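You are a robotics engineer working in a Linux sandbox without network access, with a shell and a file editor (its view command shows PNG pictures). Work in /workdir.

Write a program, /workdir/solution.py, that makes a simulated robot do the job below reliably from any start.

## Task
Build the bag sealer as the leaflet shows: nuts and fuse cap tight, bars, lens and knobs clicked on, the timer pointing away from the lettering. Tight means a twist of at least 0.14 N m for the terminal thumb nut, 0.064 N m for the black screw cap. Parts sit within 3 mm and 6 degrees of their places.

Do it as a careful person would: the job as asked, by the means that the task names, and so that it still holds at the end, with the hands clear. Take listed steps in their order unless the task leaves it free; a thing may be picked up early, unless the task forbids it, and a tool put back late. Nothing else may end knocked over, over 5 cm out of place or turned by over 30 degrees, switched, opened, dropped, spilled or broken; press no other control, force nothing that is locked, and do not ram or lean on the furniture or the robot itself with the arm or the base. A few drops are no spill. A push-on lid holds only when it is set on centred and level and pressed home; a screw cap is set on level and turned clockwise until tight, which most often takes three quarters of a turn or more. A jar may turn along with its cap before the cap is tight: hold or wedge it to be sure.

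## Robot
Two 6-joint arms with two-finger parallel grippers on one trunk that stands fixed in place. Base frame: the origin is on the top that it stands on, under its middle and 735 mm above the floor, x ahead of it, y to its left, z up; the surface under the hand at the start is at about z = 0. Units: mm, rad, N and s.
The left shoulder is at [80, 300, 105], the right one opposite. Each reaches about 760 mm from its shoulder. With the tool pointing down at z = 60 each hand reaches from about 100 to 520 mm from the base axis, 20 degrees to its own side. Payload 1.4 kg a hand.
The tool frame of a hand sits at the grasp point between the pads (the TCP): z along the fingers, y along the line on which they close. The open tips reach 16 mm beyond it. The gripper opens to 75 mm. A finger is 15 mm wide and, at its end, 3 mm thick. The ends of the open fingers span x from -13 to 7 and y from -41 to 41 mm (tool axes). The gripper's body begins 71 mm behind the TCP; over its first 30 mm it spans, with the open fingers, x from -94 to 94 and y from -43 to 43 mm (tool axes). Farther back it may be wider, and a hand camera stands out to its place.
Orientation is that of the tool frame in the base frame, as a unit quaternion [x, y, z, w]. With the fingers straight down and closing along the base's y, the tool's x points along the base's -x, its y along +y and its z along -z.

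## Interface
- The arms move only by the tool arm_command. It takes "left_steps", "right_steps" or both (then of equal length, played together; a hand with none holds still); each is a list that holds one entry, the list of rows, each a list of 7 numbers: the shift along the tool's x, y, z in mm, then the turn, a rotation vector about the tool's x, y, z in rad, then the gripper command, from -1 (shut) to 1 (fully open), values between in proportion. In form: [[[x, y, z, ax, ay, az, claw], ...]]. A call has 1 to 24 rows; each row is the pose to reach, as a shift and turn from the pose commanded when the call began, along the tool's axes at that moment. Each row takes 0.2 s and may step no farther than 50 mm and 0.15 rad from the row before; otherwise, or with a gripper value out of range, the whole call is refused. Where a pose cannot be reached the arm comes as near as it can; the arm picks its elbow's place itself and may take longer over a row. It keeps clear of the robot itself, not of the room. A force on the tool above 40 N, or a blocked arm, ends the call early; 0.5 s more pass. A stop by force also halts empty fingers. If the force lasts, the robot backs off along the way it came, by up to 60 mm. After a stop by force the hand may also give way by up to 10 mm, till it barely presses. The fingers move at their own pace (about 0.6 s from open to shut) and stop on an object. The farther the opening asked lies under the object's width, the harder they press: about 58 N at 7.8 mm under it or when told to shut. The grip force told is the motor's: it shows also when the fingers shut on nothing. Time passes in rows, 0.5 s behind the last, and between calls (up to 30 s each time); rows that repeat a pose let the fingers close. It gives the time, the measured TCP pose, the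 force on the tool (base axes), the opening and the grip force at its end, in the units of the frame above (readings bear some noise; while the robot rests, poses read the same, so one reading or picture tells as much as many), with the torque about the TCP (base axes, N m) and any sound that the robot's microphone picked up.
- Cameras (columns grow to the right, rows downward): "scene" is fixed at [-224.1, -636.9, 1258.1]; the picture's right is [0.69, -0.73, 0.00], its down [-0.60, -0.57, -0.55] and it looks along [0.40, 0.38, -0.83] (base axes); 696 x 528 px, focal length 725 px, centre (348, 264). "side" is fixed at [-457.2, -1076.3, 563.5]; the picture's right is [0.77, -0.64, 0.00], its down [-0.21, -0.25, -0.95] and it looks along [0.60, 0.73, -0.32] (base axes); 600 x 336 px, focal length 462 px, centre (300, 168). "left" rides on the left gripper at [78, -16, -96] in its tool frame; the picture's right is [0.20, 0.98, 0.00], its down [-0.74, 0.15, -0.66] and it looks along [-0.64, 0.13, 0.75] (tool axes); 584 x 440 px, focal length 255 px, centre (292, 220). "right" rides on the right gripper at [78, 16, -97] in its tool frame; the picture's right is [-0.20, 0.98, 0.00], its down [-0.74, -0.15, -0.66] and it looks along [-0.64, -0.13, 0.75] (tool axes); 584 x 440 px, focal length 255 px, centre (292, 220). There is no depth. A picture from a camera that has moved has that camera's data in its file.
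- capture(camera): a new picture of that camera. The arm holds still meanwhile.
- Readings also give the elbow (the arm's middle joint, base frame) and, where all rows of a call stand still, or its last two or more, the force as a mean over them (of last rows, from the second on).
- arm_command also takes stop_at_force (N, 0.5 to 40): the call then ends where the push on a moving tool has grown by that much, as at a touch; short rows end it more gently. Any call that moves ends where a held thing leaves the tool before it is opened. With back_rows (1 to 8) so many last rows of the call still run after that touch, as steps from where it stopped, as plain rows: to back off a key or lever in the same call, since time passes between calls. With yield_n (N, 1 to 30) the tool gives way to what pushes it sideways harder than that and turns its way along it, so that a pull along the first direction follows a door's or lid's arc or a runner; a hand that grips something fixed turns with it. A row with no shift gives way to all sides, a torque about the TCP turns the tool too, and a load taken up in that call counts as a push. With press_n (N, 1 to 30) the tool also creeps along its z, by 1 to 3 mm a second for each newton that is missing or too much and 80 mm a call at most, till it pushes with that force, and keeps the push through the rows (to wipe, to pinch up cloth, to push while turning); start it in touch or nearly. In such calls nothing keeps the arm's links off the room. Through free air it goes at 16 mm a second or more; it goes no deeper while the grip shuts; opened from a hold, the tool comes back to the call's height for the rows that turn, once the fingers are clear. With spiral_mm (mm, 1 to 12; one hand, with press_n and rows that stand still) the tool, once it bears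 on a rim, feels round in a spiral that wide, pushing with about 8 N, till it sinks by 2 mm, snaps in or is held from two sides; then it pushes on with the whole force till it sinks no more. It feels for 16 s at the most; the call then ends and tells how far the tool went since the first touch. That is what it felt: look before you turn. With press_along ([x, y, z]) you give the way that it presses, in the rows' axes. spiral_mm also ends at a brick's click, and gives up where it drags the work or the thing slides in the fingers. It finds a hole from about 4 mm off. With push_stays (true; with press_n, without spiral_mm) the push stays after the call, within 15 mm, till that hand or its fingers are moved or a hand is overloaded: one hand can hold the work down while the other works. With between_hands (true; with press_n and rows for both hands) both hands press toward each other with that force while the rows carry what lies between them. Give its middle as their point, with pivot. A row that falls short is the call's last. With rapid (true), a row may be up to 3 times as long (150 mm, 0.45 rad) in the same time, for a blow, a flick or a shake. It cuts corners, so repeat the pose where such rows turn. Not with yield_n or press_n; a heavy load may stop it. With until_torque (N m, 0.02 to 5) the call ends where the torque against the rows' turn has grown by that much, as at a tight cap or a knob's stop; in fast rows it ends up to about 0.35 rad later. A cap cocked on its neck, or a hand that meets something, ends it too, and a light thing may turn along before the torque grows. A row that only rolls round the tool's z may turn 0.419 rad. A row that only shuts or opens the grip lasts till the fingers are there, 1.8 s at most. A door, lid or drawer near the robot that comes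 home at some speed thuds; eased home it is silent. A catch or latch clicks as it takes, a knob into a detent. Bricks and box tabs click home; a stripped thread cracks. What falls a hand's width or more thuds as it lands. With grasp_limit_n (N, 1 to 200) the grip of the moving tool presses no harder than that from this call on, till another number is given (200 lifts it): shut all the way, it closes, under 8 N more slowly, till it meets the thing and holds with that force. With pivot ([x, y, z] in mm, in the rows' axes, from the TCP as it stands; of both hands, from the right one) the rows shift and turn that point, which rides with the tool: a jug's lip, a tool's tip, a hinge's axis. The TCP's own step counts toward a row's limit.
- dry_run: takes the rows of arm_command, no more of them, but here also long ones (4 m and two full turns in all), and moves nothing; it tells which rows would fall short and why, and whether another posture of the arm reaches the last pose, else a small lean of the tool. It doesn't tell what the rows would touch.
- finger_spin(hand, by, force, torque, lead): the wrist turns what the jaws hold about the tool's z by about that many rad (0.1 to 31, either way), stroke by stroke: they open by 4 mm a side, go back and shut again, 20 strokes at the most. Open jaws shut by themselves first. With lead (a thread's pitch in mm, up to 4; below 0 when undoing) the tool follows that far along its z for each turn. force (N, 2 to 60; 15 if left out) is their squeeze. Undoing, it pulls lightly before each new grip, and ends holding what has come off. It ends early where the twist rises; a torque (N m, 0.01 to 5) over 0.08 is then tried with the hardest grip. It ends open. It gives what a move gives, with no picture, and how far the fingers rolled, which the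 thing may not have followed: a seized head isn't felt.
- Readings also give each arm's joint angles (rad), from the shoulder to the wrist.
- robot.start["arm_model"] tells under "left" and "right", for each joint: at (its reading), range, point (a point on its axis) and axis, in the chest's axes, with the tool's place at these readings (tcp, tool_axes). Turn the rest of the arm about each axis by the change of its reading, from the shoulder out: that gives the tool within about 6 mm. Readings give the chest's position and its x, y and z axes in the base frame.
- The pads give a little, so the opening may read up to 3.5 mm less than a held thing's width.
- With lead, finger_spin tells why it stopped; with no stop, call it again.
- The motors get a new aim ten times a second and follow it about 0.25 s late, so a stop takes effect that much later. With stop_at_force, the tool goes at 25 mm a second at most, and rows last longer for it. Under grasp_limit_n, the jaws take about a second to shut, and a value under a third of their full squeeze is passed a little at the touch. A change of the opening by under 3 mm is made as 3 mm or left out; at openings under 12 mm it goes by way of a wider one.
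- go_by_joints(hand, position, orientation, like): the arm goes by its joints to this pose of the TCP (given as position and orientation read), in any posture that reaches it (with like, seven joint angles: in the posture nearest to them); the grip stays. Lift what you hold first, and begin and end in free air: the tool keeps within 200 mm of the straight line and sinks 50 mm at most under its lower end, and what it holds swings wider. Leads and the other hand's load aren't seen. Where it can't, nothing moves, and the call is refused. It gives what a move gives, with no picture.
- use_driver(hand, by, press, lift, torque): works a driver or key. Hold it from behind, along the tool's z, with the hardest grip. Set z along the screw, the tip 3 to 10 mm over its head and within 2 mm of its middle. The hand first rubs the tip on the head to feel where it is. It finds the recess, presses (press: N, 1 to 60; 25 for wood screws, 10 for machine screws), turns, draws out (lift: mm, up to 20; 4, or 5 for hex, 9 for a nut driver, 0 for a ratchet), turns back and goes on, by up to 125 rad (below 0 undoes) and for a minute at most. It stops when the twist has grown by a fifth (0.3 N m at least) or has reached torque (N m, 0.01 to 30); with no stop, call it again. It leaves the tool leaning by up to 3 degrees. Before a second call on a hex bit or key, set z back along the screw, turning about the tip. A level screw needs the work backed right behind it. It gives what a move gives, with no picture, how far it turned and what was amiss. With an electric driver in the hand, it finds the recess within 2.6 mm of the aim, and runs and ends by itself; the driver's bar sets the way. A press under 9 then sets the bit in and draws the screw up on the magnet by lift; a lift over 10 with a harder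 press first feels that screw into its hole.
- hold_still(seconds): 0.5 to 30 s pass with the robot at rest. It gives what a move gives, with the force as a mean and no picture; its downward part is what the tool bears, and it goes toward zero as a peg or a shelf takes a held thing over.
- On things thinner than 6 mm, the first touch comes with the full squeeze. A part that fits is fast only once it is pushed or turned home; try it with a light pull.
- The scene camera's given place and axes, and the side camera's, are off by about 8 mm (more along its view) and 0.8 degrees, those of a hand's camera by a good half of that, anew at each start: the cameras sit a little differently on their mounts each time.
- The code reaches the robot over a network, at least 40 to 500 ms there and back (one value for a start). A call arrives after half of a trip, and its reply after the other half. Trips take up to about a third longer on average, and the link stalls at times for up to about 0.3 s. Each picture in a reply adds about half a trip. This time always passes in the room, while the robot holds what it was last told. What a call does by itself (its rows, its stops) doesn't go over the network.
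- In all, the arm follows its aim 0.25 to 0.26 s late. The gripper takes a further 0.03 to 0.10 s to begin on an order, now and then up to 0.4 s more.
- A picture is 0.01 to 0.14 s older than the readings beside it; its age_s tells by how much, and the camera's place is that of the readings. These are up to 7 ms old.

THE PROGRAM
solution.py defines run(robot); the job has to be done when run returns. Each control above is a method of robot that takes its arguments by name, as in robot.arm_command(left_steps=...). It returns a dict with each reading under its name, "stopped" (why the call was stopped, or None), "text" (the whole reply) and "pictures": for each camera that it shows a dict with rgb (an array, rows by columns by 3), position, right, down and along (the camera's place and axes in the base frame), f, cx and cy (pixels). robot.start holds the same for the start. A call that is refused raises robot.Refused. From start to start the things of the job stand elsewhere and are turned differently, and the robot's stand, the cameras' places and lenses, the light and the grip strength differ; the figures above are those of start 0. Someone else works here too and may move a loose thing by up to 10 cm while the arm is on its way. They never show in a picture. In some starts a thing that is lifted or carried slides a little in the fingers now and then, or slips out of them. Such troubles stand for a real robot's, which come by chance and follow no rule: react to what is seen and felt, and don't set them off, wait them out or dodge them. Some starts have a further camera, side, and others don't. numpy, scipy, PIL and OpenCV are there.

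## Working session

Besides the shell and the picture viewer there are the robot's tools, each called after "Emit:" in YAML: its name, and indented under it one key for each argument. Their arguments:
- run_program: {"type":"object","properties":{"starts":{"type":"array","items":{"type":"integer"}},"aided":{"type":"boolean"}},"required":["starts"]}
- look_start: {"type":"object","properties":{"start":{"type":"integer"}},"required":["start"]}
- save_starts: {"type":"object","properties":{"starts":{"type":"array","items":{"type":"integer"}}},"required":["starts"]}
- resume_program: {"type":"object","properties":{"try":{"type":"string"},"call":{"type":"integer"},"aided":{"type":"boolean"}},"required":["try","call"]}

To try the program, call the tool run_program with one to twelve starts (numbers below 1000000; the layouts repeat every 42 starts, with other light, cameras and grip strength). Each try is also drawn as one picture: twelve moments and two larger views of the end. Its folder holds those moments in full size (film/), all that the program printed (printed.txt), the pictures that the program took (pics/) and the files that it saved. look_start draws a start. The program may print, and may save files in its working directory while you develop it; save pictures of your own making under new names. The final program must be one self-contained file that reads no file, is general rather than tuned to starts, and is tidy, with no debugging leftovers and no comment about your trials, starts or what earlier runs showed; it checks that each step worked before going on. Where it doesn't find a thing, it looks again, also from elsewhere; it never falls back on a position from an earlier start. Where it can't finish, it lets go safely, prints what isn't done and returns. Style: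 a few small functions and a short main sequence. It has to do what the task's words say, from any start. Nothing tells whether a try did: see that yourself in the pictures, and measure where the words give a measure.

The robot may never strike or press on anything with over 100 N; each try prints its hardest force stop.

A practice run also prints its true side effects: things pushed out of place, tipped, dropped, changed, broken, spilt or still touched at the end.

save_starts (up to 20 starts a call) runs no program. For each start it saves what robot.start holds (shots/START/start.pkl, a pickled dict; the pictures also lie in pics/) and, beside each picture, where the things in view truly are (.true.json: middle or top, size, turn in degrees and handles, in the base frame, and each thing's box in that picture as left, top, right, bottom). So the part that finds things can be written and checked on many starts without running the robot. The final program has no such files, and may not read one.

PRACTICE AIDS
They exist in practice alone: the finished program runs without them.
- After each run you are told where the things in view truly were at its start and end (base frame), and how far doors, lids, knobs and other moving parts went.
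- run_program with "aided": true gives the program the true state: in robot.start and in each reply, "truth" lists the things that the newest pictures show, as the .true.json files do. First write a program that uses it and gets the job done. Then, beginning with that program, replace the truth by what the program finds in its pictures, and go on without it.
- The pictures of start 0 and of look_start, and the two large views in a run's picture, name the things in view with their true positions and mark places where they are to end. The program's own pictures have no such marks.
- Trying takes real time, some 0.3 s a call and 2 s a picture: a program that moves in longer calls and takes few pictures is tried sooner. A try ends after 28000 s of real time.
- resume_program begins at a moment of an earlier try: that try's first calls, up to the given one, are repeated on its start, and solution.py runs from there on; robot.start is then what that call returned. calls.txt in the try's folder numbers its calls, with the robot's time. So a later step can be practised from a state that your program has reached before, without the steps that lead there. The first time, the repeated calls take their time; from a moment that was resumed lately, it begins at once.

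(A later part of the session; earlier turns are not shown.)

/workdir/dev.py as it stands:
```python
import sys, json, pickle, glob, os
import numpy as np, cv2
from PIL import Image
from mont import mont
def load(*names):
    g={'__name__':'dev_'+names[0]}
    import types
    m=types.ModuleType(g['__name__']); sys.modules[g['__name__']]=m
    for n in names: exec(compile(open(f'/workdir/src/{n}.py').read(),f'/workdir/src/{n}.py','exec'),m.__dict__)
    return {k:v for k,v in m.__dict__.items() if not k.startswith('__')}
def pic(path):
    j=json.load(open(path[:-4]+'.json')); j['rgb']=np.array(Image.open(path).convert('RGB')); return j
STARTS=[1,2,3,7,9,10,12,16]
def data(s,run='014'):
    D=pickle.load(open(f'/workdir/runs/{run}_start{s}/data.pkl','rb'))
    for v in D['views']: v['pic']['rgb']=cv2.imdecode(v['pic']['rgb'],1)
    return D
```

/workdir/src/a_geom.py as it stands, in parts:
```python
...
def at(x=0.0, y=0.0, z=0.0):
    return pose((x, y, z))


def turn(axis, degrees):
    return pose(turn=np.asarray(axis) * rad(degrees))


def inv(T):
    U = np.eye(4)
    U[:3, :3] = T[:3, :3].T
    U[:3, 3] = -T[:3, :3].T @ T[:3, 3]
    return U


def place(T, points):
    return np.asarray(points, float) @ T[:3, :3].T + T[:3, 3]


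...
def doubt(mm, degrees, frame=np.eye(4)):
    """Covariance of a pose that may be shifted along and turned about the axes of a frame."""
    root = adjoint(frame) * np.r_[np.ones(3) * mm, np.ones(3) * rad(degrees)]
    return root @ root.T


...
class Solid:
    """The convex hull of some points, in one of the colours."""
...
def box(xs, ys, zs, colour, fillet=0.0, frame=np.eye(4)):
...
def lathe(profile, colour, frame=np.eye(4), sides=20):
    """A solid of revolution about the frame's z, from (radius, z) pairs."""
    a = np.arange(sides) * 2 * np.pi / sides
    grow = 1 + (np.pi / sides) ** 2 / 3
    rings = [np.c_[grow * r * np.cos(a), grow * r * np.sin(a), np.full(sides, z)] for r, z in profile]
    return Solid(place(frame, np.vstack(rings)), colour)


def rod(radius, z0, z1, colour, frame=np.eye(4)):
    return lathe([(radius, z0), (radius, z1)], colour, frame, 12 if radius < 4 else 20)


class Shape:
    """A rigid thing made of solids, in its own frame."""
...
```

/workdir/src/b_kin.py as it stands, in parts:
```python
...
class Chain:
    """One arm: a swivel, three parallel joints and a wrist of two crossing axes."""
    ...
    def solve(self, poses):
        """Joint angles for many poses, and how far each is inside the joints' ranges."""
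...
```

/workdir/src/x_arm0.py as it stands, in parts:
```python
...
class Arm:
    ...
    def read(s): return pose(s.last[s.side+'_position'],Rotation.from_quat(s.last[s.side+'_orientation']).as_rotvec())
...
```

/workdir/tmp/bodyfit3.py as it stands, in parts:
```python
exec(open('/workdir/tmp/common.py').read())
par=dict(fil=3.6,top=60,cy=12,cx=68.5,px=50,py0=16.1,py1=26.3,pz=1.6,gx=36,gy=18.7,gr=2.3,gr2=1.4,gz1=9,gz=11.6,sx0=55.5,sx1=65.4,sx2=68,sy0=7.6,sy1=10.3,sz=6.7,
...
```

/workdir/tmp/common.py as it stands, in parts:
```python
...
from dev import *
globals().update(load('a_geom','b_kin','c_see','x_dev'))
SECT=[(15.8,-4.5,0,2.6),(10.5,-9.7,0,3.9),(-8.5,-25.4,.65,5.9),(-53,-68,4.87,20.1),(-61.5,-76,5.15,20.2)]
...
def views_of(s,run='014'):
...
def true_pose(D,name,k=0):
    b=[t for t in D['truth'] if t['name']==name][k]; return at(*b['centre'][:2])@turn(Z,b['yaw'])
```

View /workdir/tmp/m.png

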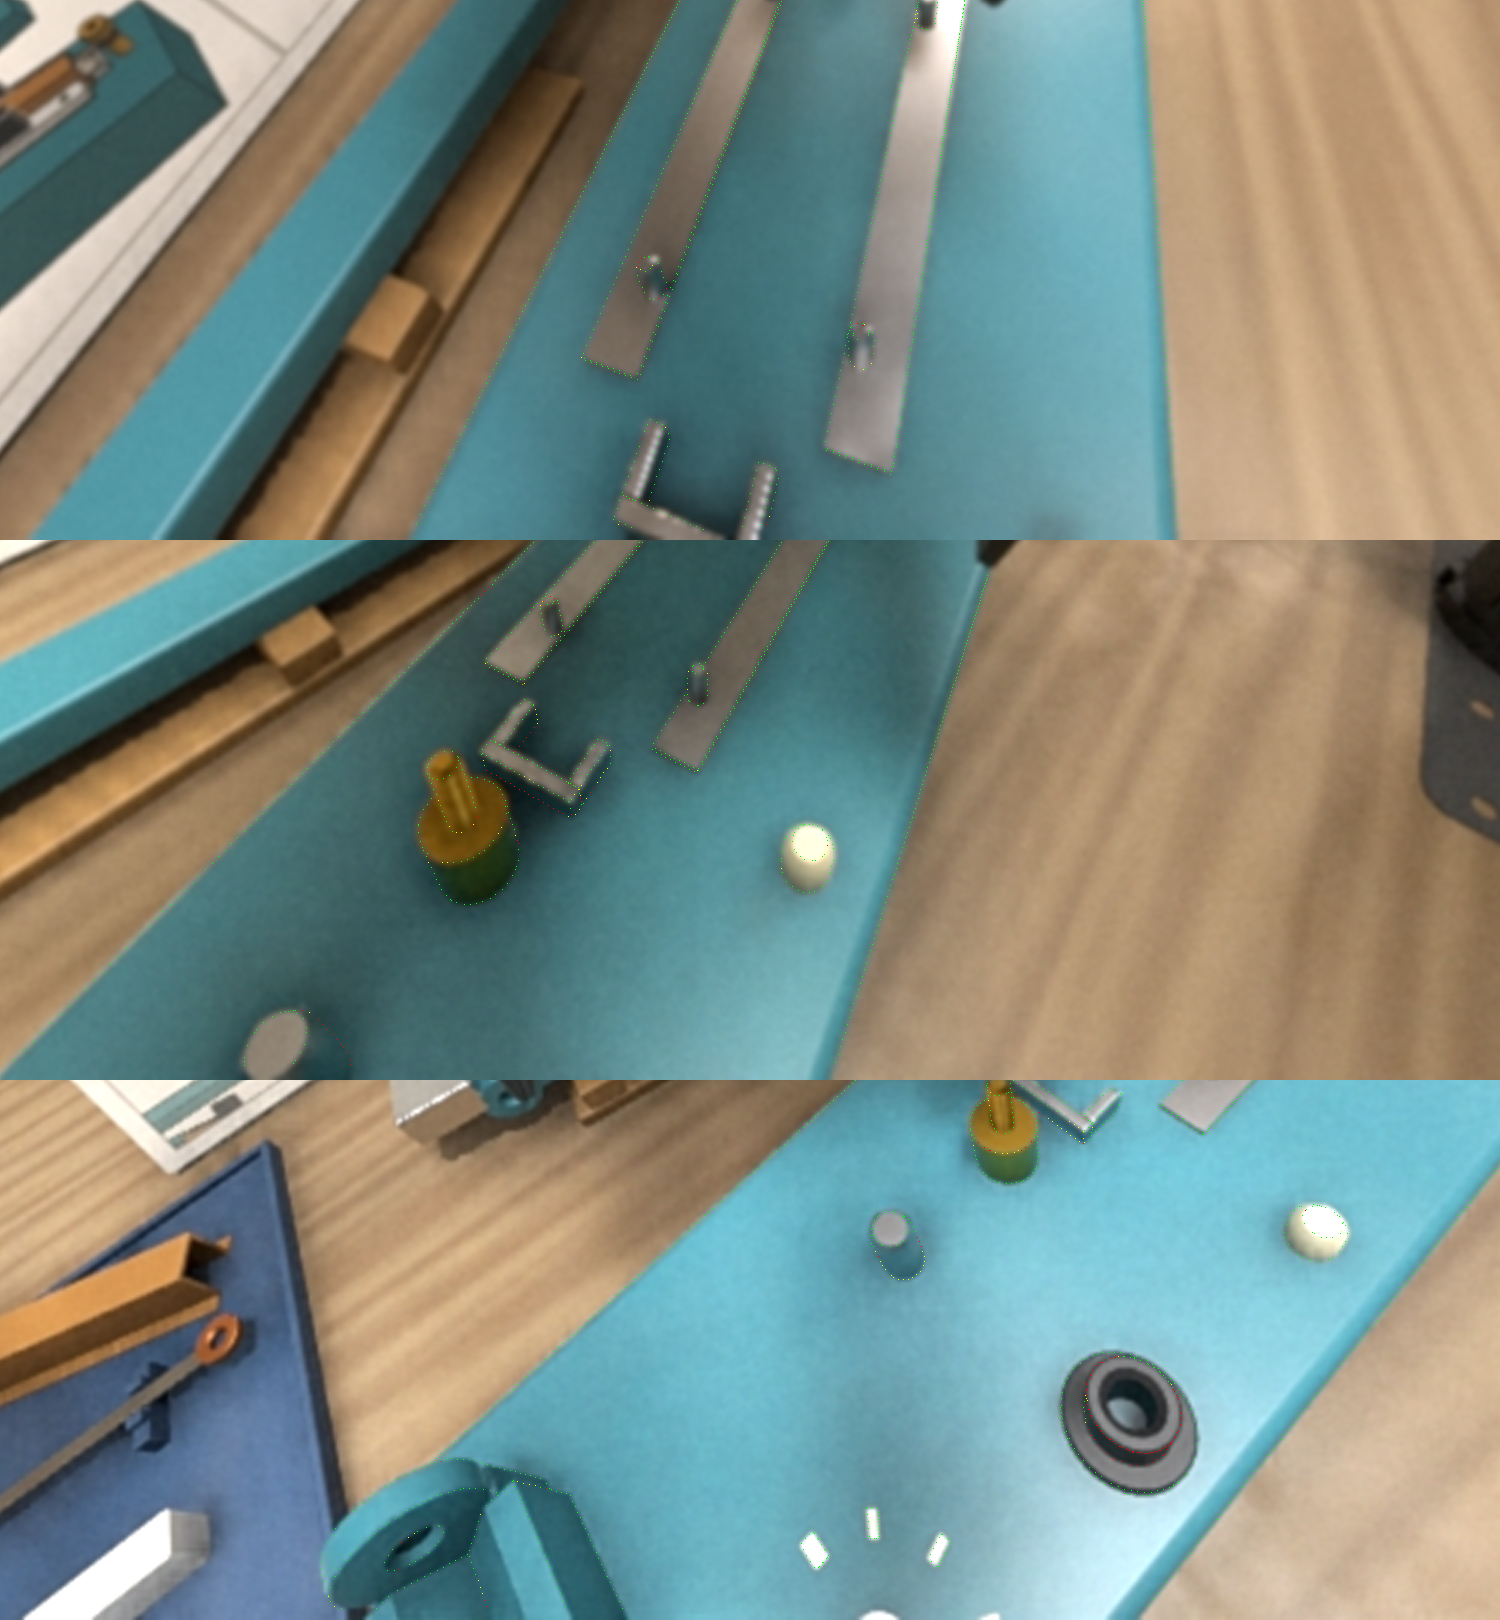

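```bash
cd /workdir; cat > src/d_models.py <<'E'


# ---------------------------------------------------------------- the gripper and the things of the job

def fingers(gap, grow=0.0):
    """Two wedges, from sections: z, back x, offset of the pad, thickness."""
    sections = [(15.8 + grow, -4.5, 0, 2.6), (10.5, -9.7, 0, 3.9), (-8.5, -25.4, 0.65, 5.9), (-53, -68, 4.9, 20.1), (-61.5, -76, 5.15, 20.2)]
    shape = Shape([Solid([(x, side * (gap / 2 + y), z) for z, back, pad, thick in sections[k:k + 2]
                          for x, y in ((6 + grow, pad - grow), (6 + grow, pad + thick + grow),
                                       (back - grow, 0.77 * pad - grow), (back - grow, pad + 0.7 * thick + grow))], BLACK)
                   for side in (-1, 1) for k in range(4)])
    z = shape.points[shape.ends, 2]
    shape.crease &= (abs(z[:, 0] - z[:, 1]) > 1) | (z.max(1) < -61)
    return shape


DECK = 62.0
SEAL, HINGE = at(68, 12, DECK), at(-150, 12, DECK + 30)
SPRING_PEG, HOLDER, LAMP, DIAL = at(-48, 12, DECK), at(-40, -37, DECK), at(12, -40, DECK), at(-98, -33, DECK)


def body_shape():
    """The sealer's body: x runs from the hinge to the seal, and the lettering faces -y."""
    solids = [box((-175, 175), (-54.85, 54.85), (3.1, DECK), TEAL, 4.1),
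              lathe([(4.7, 0), (4.7, 14.2), (3.6, 17.7)], STEEL, SPRING_PEG),
              rod(10.9, 0, 5.2, BLACK, HOLDER), rod(7, 5.2, 19.2, BLACK, HOLDER),
              lathe([(4.4, 0), (4.4, 6), (3, 8.8)], CREAM, LAMP),
              rod(6, 0, 1.8, STEEL, DIAL), lathe([(2.85, 1.8), (2.85, 10.2), (2, 12.6)], STEEL, DIAL, 12)]
    for k in range(8):
        half = 1.0 if k else 1.6
        solids.append(box((16.1, 20.8), (-half, half), (0, 0.3), WHITE, frame=DIAL @ turn(Z, 90 - k * 270 / 7)))
    cheek = [(13.7 * np.cos(a), 13.7 * np.sin(a)) for a in np.linspace(0, np.pi, 11)] + [(-13.7, -30), (13.7, -30)]
    saddle = [(0, -30), (0, -17.1), (9.8, -7.1), (16.9, -7.1), (16.9, -30)]
    for half in (np.eye(4), turn(Z, 180)):
        seal, hinge = SEAL @ half, HINGE @ half
        solids += [box((-50, 50), (16.1, 26.5), (0, 1.4), STEEL, frame=seal),
                   box((65.55, 68.45), (-10.3, 10.3), (0, 6.4), STEEL, frame=seal),
                   rod(6.9, 0, 15.7, BRASS, seal @ at(82)), rod(2.3, 15.7, 32.2, BRASS, seal @ at(82)),
                   Solid(place(hinge, [(x, y, z) for x, z in cheek for y in (13.75, 19.55)]), TEAL),
                   Solid(place(hinge, [(x, y, z) for x, z in saddle for y in (-13.6, 13.6)]), TEAL)]
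        for side in (-1, 1):
            solids += [box((55.8, 65.55), (7.75 * side, 10.3 * side), (0, 6.4), STEEL, frame=seal),
                       lathe([(2.05, 1.4), (2.05, 9.3), (1.2, 11.2)], STEEL, seal @ at(36 * side, 18.8), 12)]
    return Shape(solids)
E
python - <<'E'
s=open('tmp/common.py').read()
a=s.index('SECT='); b=s.index('OPEN=')
s=s[:a].replace("'c_see',","'c_see','d_models',")+s[b:]
open('tmp/common.py','w').write(s)
E
cat > tmp/cams2.py <<'E'
exec(open('/workdir/tmp/common.py').read())
C=pickle.load(open('tmp/cams1.pkl','rb')); sh=body_shape(); R=[]
for s in STARTS:
    V,D=views_of(s); B=true_pose(D,'sealer body')
    for v in V:
        if (s,v.i) not in C: continue
        T=v.T@inv(C[s,v.i][0])@at(0,0,-3.1)
        F=fit(sh,T,doubt(2,1,inv(T)@v.tool),[v],count=900)
        prev=V[v.i-1].rec
        R.append(dict(s=s,side=v.side,i=v.i,q=v.rec['q'],read=v.tool,mount=v.mount,seen=inv(v.T)@F.T,cov=F.cov,support=F.support,points=F.points,B=B,model=D['model'][v.side],aim=v.rec['aim'],force=v.rec['force']))
pickle.dump(R,open('tmp/cams2.pkl','wb'))
E
python tmp/cams2.py; cat > tmp/cal1.py <<'E'
exec(open('/workdir/tmp/common.py').read())
np.set_printoptions(suppress=True,linewidth=200)
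R=[r for r in pickle.load(open('tmp/cams2.pkl','rb')) if r['support']>.6 and r['points']>300]
for s,side in ((1,'left'),(9,'left'),(9,'right'),(12,'right')):
    print(s,side)
    for r in R:
        if (r['s'],r['side'])!=(s,side): continue
        ch=Chain(r['model'],np.array([0,0,105.])); true=r['B']@inv(r['seen'])@inv(r['mount'])
        (q0,q1,qa),_=ch.solve([r['read'],true,r['aim']])
        print(r['i'],np.round(r['q'],2),'read-q',np.round((q0-r['q'])*1e3),'true-read',np.round((q1-q0)*1e3),'aim-q',np.round((qa-q0)*1e3),'%.2f'%r['support'])
E
python tmp/cal1.py
```

```text
1 left
7 [ 0.17 -0.07  1.69  1.45  1.56  0.01] read-q [-1.  1. -2.  1.  0. -1.] true-read [-26.  27. -16.  34. -17.  11.] aim-q [  7.  12. -18. -10.  11.  -9.] 0.65
9 [ 0.96 -0.06  1.69  1.45  1.57 -0.01] read-q [ 1. -1. -0. -1.  0.  2.] true-read [-39.  13.   4.  40.   2.  -8.] aim-q [  4.  11. -20.  -8.   2.  10.] 0.67
10 [ 1.22  0.25  1.32  1.42  1.57 -0.01] read-q [ 2. -1.  2.  0.  1.  1.] true-read [-29.  11.   9.  45.   7.   7.] aim-q [  5.  20. -23.  -9.   4.   8.] 0.66
11 [ 0.78  0.3   1.26  1.42  1.57 -0.01] read-q [ 1. -2.  3. -0.  1. -1.] true-read [-28.  31. -27.  56.  -3.   4.] aim-q [  1.  20. -21.  12.  -1.  11.] 0.69
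32 [0.52 0.24 1.46 1.44 1.56 0.43] read-q [-1. -0.  0. -1. -1. -1.] true-read [-31.  36. -34.  50.  -7.   3.] aim-q [ 4. -7. 12.  3.  7. 11.] 0.68
33 [ 0.78  0.24  1.47  1.44  1.56 -0.4 ] read-q [ 1. -3.  5. -2.  0. -2.] true-read [-33.  28. -20.  45.  -1.   9.] aim-q [  5. -20.   6.  -1.   8. -15.] 0.69
34 [ 0.87  0.28  1.47  1.41  1.56 -0.2 ] read-q [ 2. -2.  2. -2.  2.  2.] true-read [-38.  40. -35.  66.  -6.  -4.] aim-q [  3.  20. -24.  -8.   9.  13.] 0.66
35 [ 1.1   0.29  1.45  1.41  1.56 -0.59] read-q [ 1. -2.  3. -1.  1. -1.] true-read [-34.  14.   1.  42.   3.   7.] aim-q [  0.  14. -11.  -7.   9. -16.] 0.68
36 [0.98 0.3  1.42 1.25 1.56 0.72] read-q [ 0.  0.  1. -1.  1.  2.] true-read [-25.  17.  -5.  48.   5.  -2.] aim-q [ -7.  19. -19. -11.  -7.  15.] 0.71
37 [1.1  0.43 1.23 1.29 1.56 0.38] read-q [ 0.  1. -1.  1. -0. -0.] true-read [-30.   8.  10.  40.   4.   7.] aim-q [  6.  18. -11.   5.   1. -15.] 0.72
52 [ 0.27  0.29  1.48  1.36  1.56 -0.93] read-q [-1. -3.  3. -2.  0. -1.] true-read [-21.  35. -43.  51. -11.  19.] aim-q [  5.  20. -21.  12.  11. -11.] 0.64
9 left
7 [ 0.18 -0.06  1.68  1.46  1.56  0.03] read-q [-1.  1. -2. -1.  1. -4.] true-read [ 18.   9. -24.  27.  14. -21.] aim-q [ -0.   8. -15. -15.   9. -23.] 0.62
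8 [ 0.77 -0.37  1.96  1.5   1.57 -1.47] read-q [-4. -0.  0. -2.  2. -8.] true-read [ 27.   1.   5.  -2.  12. -17.] aim-q [ 15. -16.  22.   7.  12.  -7.] 0.67
9 [ 0.95 -0.06  1.68  1.45  1.57 -0.02] read-q [-2. -1. -0.  1.  1.  1.] true-read [ 11.   8.   2.   3.  12. -38.] aim-q [ 11.   9. -16. -12.   4.  18.] 0.69
10 [ 1.22  0.26  1.32  1.42  1.56 -0.01] read-q [-0. -0. -0.  0.  1. -1.] true-read [ 12.  18.  -2.   8.  17. -35.] aim-q [  6.  14. -16. -11.   6.   8.] 0.70
11 [ 0.79  0.3   1.25  1.42  1.57 -0.  ] read-q [-1.  1. -2.  0.  2. -3.] true-read [ 10.  10.  -3.   6.   7. -41.] aim-q [-0. 13. -8.  2.  2.  8.] 0.76
30 [ 0.25 -0.1   1.82  1.41  1.57  0.59] read-q [-0.  0. -1. -0. -1.  1.] true-read [  3.   5.  -3.   0.  -1. -44.] aim-q [  5. -18.  17.   8.   5.  10.] 0.69
31 [ 0.3  -0.23  1.93  1.44  1.56  0.67] read-q [ 1.  1. -1. -1.  1.  2.] true-read [  5.  -1.   0.  -2.   1. -43.] aim-q [  6. -17.  17.   8.   6.  13.] 0.62
32 [ 0.62  0.    1.73  1.42  1.56 -0.43] read-q [-1. -0.  0.  0.  1. -6.] true-read [ 10.   7.  -3.   3.   6. -33.] aim-q [ 10.  16. -20.  -9.  10. -10.] 0.69
33 [0.62 0.14 1.58 1.43 1.56 0.19] read-q [-1.  1. -2. -0.  1.  2.] true-read [  7.   9.  -5.   3.   2. -43.] aim-q [  4.  10. -13.   1.  11.  21.] 0.72
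34 [ 0.88  0.17  1.58  1.38  1.56 -0.39] read-q [-0. -1.  3. -0.  1. -5.] true-read [  6.  13.  -5.   5.   7. -36.] aim-q [ 11.  14.   6. -12.  12. -14.] 0.74
35 [0.94 0.32 1.41 1.41 1.56 0.04] read-q [-1. -0.  1.  1.  1.  2.] true-read [ -7.  41. -48.  41. -12. -51.] aim-q [10. 12. -9.  1. 11. 17.] 0.71
36 [ 1.12  0.32  1.4   1.41  1.56 -1.35] read-q [-2. -2.  4. -1.  2. -7.] true-read [  3.  22. -10.  11.   2. -39.] aim-q [  6.  17. -10.   5.   9. -18.] 0.71
37 [ 1.04  0.49  1.15  1.34  1.57 -0.53] read-q [-2. -2.  4. -1.  1.  2.] true-read [ 13.  13.   1.   3.  12. -44.] aim-q [ -2.  23. -20. -13.  13.  17.] 0.74
38 [0.92 0.56 1.04 1.34 1.56 1.15] read-q [-2.  1. -1. -1.  0.  6.] true-read [ 10.  17.  -9.  12.  11. -50.] aim-q [ -5.  16.  -8.   6. -11.  15.] 0.75
9 right
24 [ 0.95 -0.07  1.69  1.45  1.57 -0.01] read-q [ 2.  3. -2.  0.  1.  4.] true-read [-10.  19. -13.  33.  14.  -1.] aim-q [  7.  11. -19.  -6.   4.  10.] 0.73
25 [ 1.22  0.25  1.32  1.42  1.56 -0.01] read-q [-1.  3. -3.  1.  0. -0.] true-read [ -8.  18. -10.  32.  18.  -3.] aim-q [  5.  16. -18.  -9.   7.   9.] 0.69
26 [ 0.79  0.29  1.27  1.42  1.57 -0.01] read-q [-1.  3. -1.  0.  2.  1.] true-read [ -4.  21. -22.  37.  12.  -3.] aim-q [ -1.  21. -27.   9.   2.  10.] 0.72
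57 [1.01 0.55 1.06 1.19 1.55 1.38] read-q [ 1.  1.  1. -1.  1.  3.] true-read [-12.  27. -30.  46.  17. -10.] aim-q [  1.  19. -20.  -8. -12.  11.] 0.72
59 [1.03 0.51 1.17 1.32 1.55 0.41] read-q [ 0.  1. -3. -0. -0. -0.] true-read [ -3.  23. -18.  36.  18.  -1.] aim-q [ -8. -32.  13. -11.  11. -17.] 0.66
61 [ 1.04  0.35  1.39  1.42  1.56 -0.52] read-q [-1.  5. -6.  2.  1. -1.] true-read [ -9.  21. -13.  31.  15.   1.] aim-q [  3. -31.  16.  -8.   8. -13.] 0.69
62 [0.72 0.33 1.41 1.41 1.56 0.61] read-q [ 1.  3. -2.  1.  1.  6.] true-read [ -4.  20. -18.  31.  12.  -5.] aim-q [ -7. -25.  13.  -6.   6.  12.] 0.75
63 [0.77 0.3  1.46 1.4  1.56 0.4 ] read-q [-1.  2. -2. -1.  1. -1.] true-read [-27.  62. -73.  82. -13. -16.] aim-q [  9. -21.  10.  -7.   6. -13.] 0.67
82 [ 0.75  0.43  1.33  1.24  1.58 -0.77] read-q [-1.  4. -7.  2.  1. -4.] true-read [ -9.  22. -21.  38.  10.   0.] aim-q [  8. -33.  18. -14.   7. -17.] 0.72
12 right
24 [ 0.95 -0.07  1.69  1.45  1.57 -0.02] read-q [-0. -2.  2.  1. -1.  4.] true-read [-12.  15.   2.  28.  30. -21.] aim-q [  7.  13. -23. -13.   3.  17.] 0.68
25 [ 1.22  0.25  1.32  1.42  1.57 -0.01] read-q [ 1. -3.  6. -0. -1.  1.] true-read [-16.  17.  -4.  39.  28. -26.] aim-q [  6.  23. -29. -11.   3.  11.] 0.63
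26 [ 0.79  0.29  1.27  1.42  1.57 -0.01] read-q [ 0. -2.  4. -0. -1.  1.] true-read [ -9.  30. -30.  49.  19. -25.] aim-q [ -4.  23. -31.   9.   0.  11.] 0.68
57 [ 1.26  0.82  0.55  1.42  1.57 -0.35] read-q [  1. -14.  26. -10.   0.   1.] true-read [-13.  40. -49.  66.  24. -24.] aim-q [ -2.  34. -43.  20.   9. -17.] 0.62
58 [ 1.23  0.6   1.06  1.17  1.58 -0.65] read-q [ 0. -8. 15. -5. -1.  2.] true-read [-11.  33. -30.  57.  18. -27.] aim-q [-12. -27.   1. -12.  13. -18.] 0.62
60 [ 1.01  0.55  1.1   1.33  1.57 -0.08] read-q [ 0. -5.  9. -3. -1. -3.] true-read [ -9.  33. -32.  52.  23. -21.] aim-q [-12. -24.  -2.  13.  -0. -21.] 0.70
61 [ 1.04  0.47  1.23  1.44  1.57 -0.8 ] read-q [-0. -5.  9.  0. -1. -2.] true-read [-18.  29. -24.  39.  25. -21.] aim-q [  8. -21.  -1.  19.   1. -18.] 0.66
62 [0.77 0.39 1.34 1.44 1.57 0.74] read-q [-2. -2.  1.  0.  0.  2.] true-read [ -8.  44. -50.  64.  18. -25.] aim-q [ -4. -25.   9. -11.  -0.  20.] 0.70
63 [ 0.91  0.4   1.33  1.44  1.57 -0.97] read-q [ 0. -6. 10. -1. -2. -3.] true-read [-16.  37. -37.  50.  24. -19.] aim-q [  7.   2. -29.  -2.  -0. -19.] 0.66
67 [ 0.75  0.01  1.75  1.36  1.56 -0.81] read-q [ 1. -3.  6.  1.  0. -1.] true-read [-17.  32. -30.  44.  24. -19.] aim-q [ 11.  14. -17.  13.  11. -18.] 0.72
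```

```bash
cd /workdir && ls -la . src tmp && wc -l src/*.py
```

```text
.:
total 60
drwxr-xr-x  8 agent agent  4096 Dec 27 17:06 .
drwxr-xr-x 22 root  root   4096 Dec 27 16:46 ..
-rw-r--r--  1 agent agent   752 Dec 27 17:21 dev.py
-rw-r--r--  1 agent agent  2080 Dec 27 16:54 kin.py
-rw-r--r--  1 agent agent  1079 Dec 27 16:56 mont.py
drwxr-xr-x  2 agent agent  4096 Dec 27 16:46 pics
drwxr-xr-x 26 agent agent  4096 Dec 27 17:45 runs
drwxr-xr-x 48 agent agent  4096 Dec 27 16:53 shots
-rw-r--r--  1 agent agent 10829 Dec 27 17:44 solution.py
drwxr-xr-x  2 agent agent  4096 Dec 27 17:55 src
drwxr-xr-x  3 agent agent  4096 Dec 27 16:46 start0
drwxr-xr-x  2 agent agent  4096 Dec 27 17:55 tmp

src:
total 64
drwxr-xr-x 2 agent agent 4096 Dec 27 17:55 .
drwxr-xr-x 8 agent agent 4096 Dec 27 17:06 ..
-rw-r--r-- 1 agent agent 5606 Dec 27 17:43 a_geom.py
-rw-r--r-- 1 agent agent 3248 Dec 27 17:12 b_kin.py
-rw-r--r-- 1 agent agent 9203 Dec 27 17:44 c_see.py
-rw-r--r-- 1 agent agent 2736 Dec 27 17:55 d_models.py
-rw-r--r-- 1 agent agent 2806 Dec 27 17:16 e1.py
-rw-r--r-- 1 agent agent  582 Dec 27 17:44 e2.py
-rw-r--r-- 1 agent agent 1393 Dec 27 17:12 x_arm0.py
-rw-r--r-- 1 agent agent 3088 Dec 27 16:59 x_core.py
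-rw-r--r-- 1 agent agent 3554 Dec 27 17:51 x_dev.py
-rw-r--r-- 1 agent agent 5725 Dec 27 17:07 x_vis0.py

tmp:
total 2216
drwxr-xr-x 2 agent agent    4096 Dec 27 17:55 .
drwxr-xr-x 8 agent agent    4096 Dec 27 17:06 ..
-rw-r--r-- 1 agent agent    3809 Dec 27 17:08 body1.pkl
-rw-r--r-- 1 agent agent    1792 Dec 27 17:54 body2.pkl
-rw-r--r-- 1 agent agent    2981 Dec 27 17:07 bodyfit.py
-rw-r--r-- 1 agent agent    3487 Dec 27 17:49 bodyfit2.py
-rw-r--r-- 1 agent agent    2882 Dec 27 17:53 bodyfit3.py
-rw-r--r-- 1 agent agent     646 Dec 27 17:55 cal1.py
-rw-r--r-- 1 agent agent    2066 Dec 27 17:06 cams0.pkl
-rw-r--r-- 1 agent agent   46225 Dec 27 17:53 cams1.pkl
-rw-r--r-- 1 agent agent  259052 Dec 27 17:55 cams2.pkl
-rw-r--r-- 1 agent agent     615 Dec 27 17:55 cams2.py
-rw-r--r-- 1 agent agent     635 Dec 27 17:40 col0.py
-rw-r--r-- 1 agent agent    1065 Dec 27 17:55 common.py
-rw-r--r-- 1 agent agent    1326 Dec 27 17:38 crops.py
-rw-r--r-- 1 agent agent    1057 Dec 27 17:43 fing0.py
-rw-r--r-- 1 agent agent   15826 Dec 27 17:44 fing1.pkl
-rw-r--r-- 1 agent agent    1711 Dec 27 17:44 fing1.py
-rw-r--r-- 1 agent agent   21803 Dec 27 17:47 fing2.pkl
-rw-r--r-- 1 agent agent    2262 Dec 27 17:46 fing2.py
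-rw-r--r-- 1 agent agent    1149 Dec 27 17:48 fing3.py
-rw-r--r-- 1 agent agent     619 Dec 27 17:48 fing4.py
-rw-r--r-- 1 agent agent     746 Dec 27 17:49 fing5.py
-rw-r--r-- 1 agent agent     547 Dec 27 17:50 fing6.py
-rw-r--r-- 1 agent agent     550 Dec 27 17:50 fing7.py
-rw-r--r-- 1 agent agent   20241 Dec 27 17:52 fing8.pkl
-rw-r--r-- 1 agent agent    1593 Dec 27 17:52 fing8.py
-rw-r--r-- 1 agent agent    1153 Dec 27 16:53 lay.py
-rw-r--r-- 1 agent agent 1793700 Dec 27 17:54 m.png
-rw-r--r-- 1 agent agent     860 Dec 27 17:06 rect.py
-rw-r--r-- 1 agent agent    2737 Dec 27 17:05 tri.py
  147 src/a_geom.py
   67 src/b_kin.py
  185 src/c_see.py
   44 src/d_models.py
   42 src/e1.py
   10 src/e2.py
   25 src/x_arm0.py
   56 src/x_core.py
   53 src/x_dev.py
   94 src/x_vis0.py
  723 total
```

```bash
cd /workdir && cat src/a_geom.py src/b_kin.py
```

```text
"""Builds the bag sealer with two soft arms, guided by the hand cameras."""
import itertools
from dataclasses import dataclass, field

import cv2
import numpy as np
from scipy.spatial import ConvexHull
from scipy.spatial.transform import Rotation

# ---------------------------------------------------------------- poses (4 x 4, mm)

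X, Y, Z = np.eye(3)
rad = np.radians
norm = np.linalg.norm


def unit(v):
    return v / np.maximum(norm(v, axis=-1, keepdims=True), 1e-9)


def pose(shift=(0, 0, 0), turn=(0, 0, 0)):
    T = np.eye(4)
    T[:3, :3] = cv2.Rodrigues(np.asarray(turn, float))[0]
    T[:3, 3] = shift
    return T


def at(x=0.0, y=0.0, z=0.0):
    return pose((x, y, z))


def turn(axis, degrees):
    return pose(turn=np.asarray(axis) * rad(degrees))


def inv(T):
    U = np.eye(4)
    U[:3, :3] = T[:3, :3].T
    U[:3, 3] = -T[:3, :3].T @ T[:3, 3]
    return U


def place(T, points):
    return np.asarray(points, float) @ T[:3, :3].T + T[:3, 3]


def twist(T):
    """Shift and rotation vector of a pose: the reverse of pose()."""
    return np.r_[T[:3, 3], Rotation.from_matrix(T[:3, :3]).as_rotvec()]


def moved(T, step):
    return T @ pose(step[:3], step[3:])


def adjoint(T):
    """Takes a twist from the frame T to the frame that T is given in."""
    R = T[:3, :3]
    return np.block([[R, np.cross(T[:3, 3], R.T).T], [np.zeros((3, 3)), R]])


def doubt(mm, degrees, frame=np.eye(4)):
    """Covariance of a pose that may be shifted along and turned about the axes of a frame."""
    root = adjoint(frame) * np.r_[np.ones(3) * mm, np.ones(3) * rad(degrees)]
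    return root @ root.T


def angle(u, v):
    return np.degrees(np.arccos(np.clip(unit(u) @ unit(v), -1, 1)))


# ---------------------------------------------------------------- shapes made of convex solids

class Solid:
    """The convex hull of some points, in one of the colours."""

    def __init__(self, points, colour):
        self.points, self.colour = np.asarray(points, float), colour
        hull = ConvexHull(self.points)
        face, corner = np.nonzero(hull.neighbors > np.arange(len(hull.neighbors))[:, None])
        normals = np.stack([hull.equations[face, :3], hull.equations[hull.neighbors[face, corner], :3]], 1)
        ends = np.stack([hull.simplices[face, (corner + k) % 3] for k in (1, 2)], 1)
        bent = (normals[:, 0] * normals[:, 1]).sum(1) < 0.99999
        self.ends, self.normals = ends[bent], normals[bent]
        self.planes = np.unique(hull.equations.round(5), axis=0)


def box(xs, ys, zs, colour, fillet=0.0, frame=np.eye(4)):
    corners = np.array(list(itertools.product(xs, ys, zs)), float)
    if fillet:
        out = np.sign(corners - corners.mean(0))
        ball = unit(np.array([d for d in itertools.product((0, 1), repeat=3) if any(d)], float))
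        corners = (corners[:, None] + fillet * out[:, None] * (ball - 1)).reshape(-1, 3)
    return Solid(place(frame, corners), colour)


def lathe(profile, colour, frame=np.eye(4), sides=20):
    """A solid of revolution about the frame's z, from (radius, z) pairs."""
    a = np.arange(sides) * 2 * np.pi / sides
    grow = 1 + (np.pi / sides) ** 2 / 3
    rings = [np.c_[grow * r * np.cos(a), grow * r * np.sin(a), np.full(sides, z)] for r, z in profile]
    return Solid(place(frame, np.vstack(rings)), colour)


def rod(radius, z0, z1, colour, frame=np.eye(4)):
    return lathe([(radius, z0), (radius, z1)], colour, frame, 12 if radius < 4 else 20)


class Shape:
    """A rigid thing made of solids, in its own frame."""

    def __init__(self, solids):
        self.solids = solids
        self.points = np.vstack([s.points for s in solids])
        first = np.cumsum([0] + [len(s.points) for s in solids])
        self.ends = np.vstack([s.ends + k for s, k in zip(solids, first)])
        self.normals = np.vstack([s.normals for s in solids])
        self.owner = np.concatenate([np.full(len(s.ends), k) for k, s in enumerate(solids)])
        self.colours = np.array([s.colour for s in solids])
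        self.crease = (self.normals[:, 0] * self.normals[:, 1]).sum(1) < 0.6
        self.lo = np.array([s.points.min(0) for s in solids])
        self.hi = np.array([s.points.max(0) for s in solids])

    def cast(self, eye, targets):
        """Where the rays from eye first hit (1 is at the target), and which solid."""
        rays = targets - eye
        first, hit = np.full(len(rays), np.inf), np.full(len(rays), -1)
        slope = 1 / np.where(np.abs(rays) < 1e-9, 1e-9, rays)
        a, b = (self.lo - eye)[:, None] * slope, (self.hi - eye)[:, None] * slope
        near = np.minimum(a, b).max(2) <= np.maximum(a, b).min(2)
        for k in np.flatnonzero(near.any(1)):
            planes, i = self.solids[k].planes, np.flatnonzero(near[k])
            rate = rays[i] @ planes[:, :3].T
            t = -(planes[:, :3] @ eye + planes[:, 3]) / np.where(np.abs(rate) < 1e-9, 1e-9, rate)
            enter = np.where(rate < -1e-9, t, -np.inf).max(1)
            good = (enter <= np.where(rate >= -1e-9, t, np.inf).min(1)) & (enter > 0) & (enter < first[i])
            first[i[good]], hit[i[good]] = enter[good], k
        return first, hit

    def distance(self, points, within=15.0):
        """How far the nearest of the points is from the shape (below 0: inside)."""
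        close = ((points >= self.lo[:, None] - within) & (points <= self.hi[:, None] + within)).all(2)
        least = within
        for k in np.flatnonzero(close.any(1)):
            planes = self.solids[k].planes
            least = min(least, (points[close[k]] @ planes[:, :3].T + planes[:, 3]).max(1).min())
        return least


# ---------------------------------------------------------------- kinematics

JOINTS = [0, 1, 3, 4, 5, 6]
DOWN = turn(Y, 180)


def turns(axis, angles):
    return Rotation.from_rotvec(np.outer(angles, axis)).as_matrix()


class Chain:
    """One arm: a swivel, three parallel joints and a wrist of two crossing axes."""

    def __init__(self, model, chest):
        self.zero = np.array(model["at"])[JOINTS]
        self.limits = np.array(model["range"])[JOINTS]
        self.axes = unit(np.array(model["axis"])[JOINTS])
        self.points = np.array(model["point"])[JOINTS] + chest
        self.tool = pose(np.add(model["tcp"], chest), Rotation.from_matrix(np.transpose(model["tool_axes"])).as_rotvec())
        square = np.r_[0, self.zero[1:4], np.pi / 2, 0]
        self.tool, self.axes, self.points = self.links(square)
        self.zero = square
        along = np.linalg.lstsq(np.c_[self.axes[4], -self.axes[5]], self.points[5] - self.points[4], rcond=None)[0]
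        self.wrist = self.points[4] + along[0] * self.axes[4]

    def links(self, q):
        """The tool's pose, and each joint's axis and a point on it."""
        T, axes, points = np.eye(4), [], []
        for axis, point, change in zip(self.axes, self.points, q - self.zero):
            axes.append(T[:3, :3] @ axis)
            points.append(place(T, point))
            step = pose(turn=axis * change)
            step[:3, 3] = point - step[:3, :3] @ point
            T = T @ step
        return T @ self.tool, np.array(axes), np.array(points)

    def forward(self, q):
        return self.links(q)[0]

    def jacobian(self, q):
        """Twist of the tool, in its own axes, for each joint."""
        T, axes, points = self.links(q)
        return np.hstack([np.cross(axes, T[:3, 3] - points) @ T[:3, :3], axes @ T[:3, :3]]).T

    def solve(self, poses):
        """Joint angles for many poses, and how far each is inside the joints' ranges."""
        M = np.reshape(poses, (-1, 4, 4)) @ inv(self.tool)
        wrist = M[:, :3, :3] @ self.wrist + M[:, :3, 3]
        out = wrist - self.points[0]
        swivel = np.arctan2(out[:, 1], out[:, 0])
        R = turns(Z, -swivel) @ M[:, :3, :3]
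        basis = Rotation.from_matrix(np.c_[self.axes[4], self.axes[1], np.cross(self.axes[4], self.axes[1])])
        pitch, lean, roll = (basis.inv() * Rotation.from_matrix(R) * basis).as_euler("YXZ").T
        flat = lambda v: v[..., 0] - 1j * v[..., 2]
        shoulder, elbow, hand = flat(self.points[1:4] - self.points[0])
        reach = np.hypot(out[:, 0], out[:, 1]) - 1j * out[:, 2] - shoulder
        reach -= (flat(self.wrist - self.points[0]) - hand) * np.exp(1j * pitch)
        upper, fore = elbow - shoulder, hand - elbow
        cosine = (abs(reach) ** 2 - abs(upper) ** 2 - abs(fore) ** 2) / (2 * abs(upper * fore))
        bend = np.arccos(np.clip(cosine, -1, 1)) - np.angle(fore / upper)
        lift = np.angle(reach / (upper + fore * np.exp(1j * bend)))
        roll *= np.sign(basis.apply(Z) @ self.axes[5])
        q = self.zero + np.c_[swivel * self.axes[0, 2], lift, bend, pitch - lift - bend, lean, roll]
        room = np.minimum(q - self.limits[:, 0], self.limits[:, 1] - q).min(1)
        return q, np.minimum(room, 3 * (1 - abs(cosine)))
```

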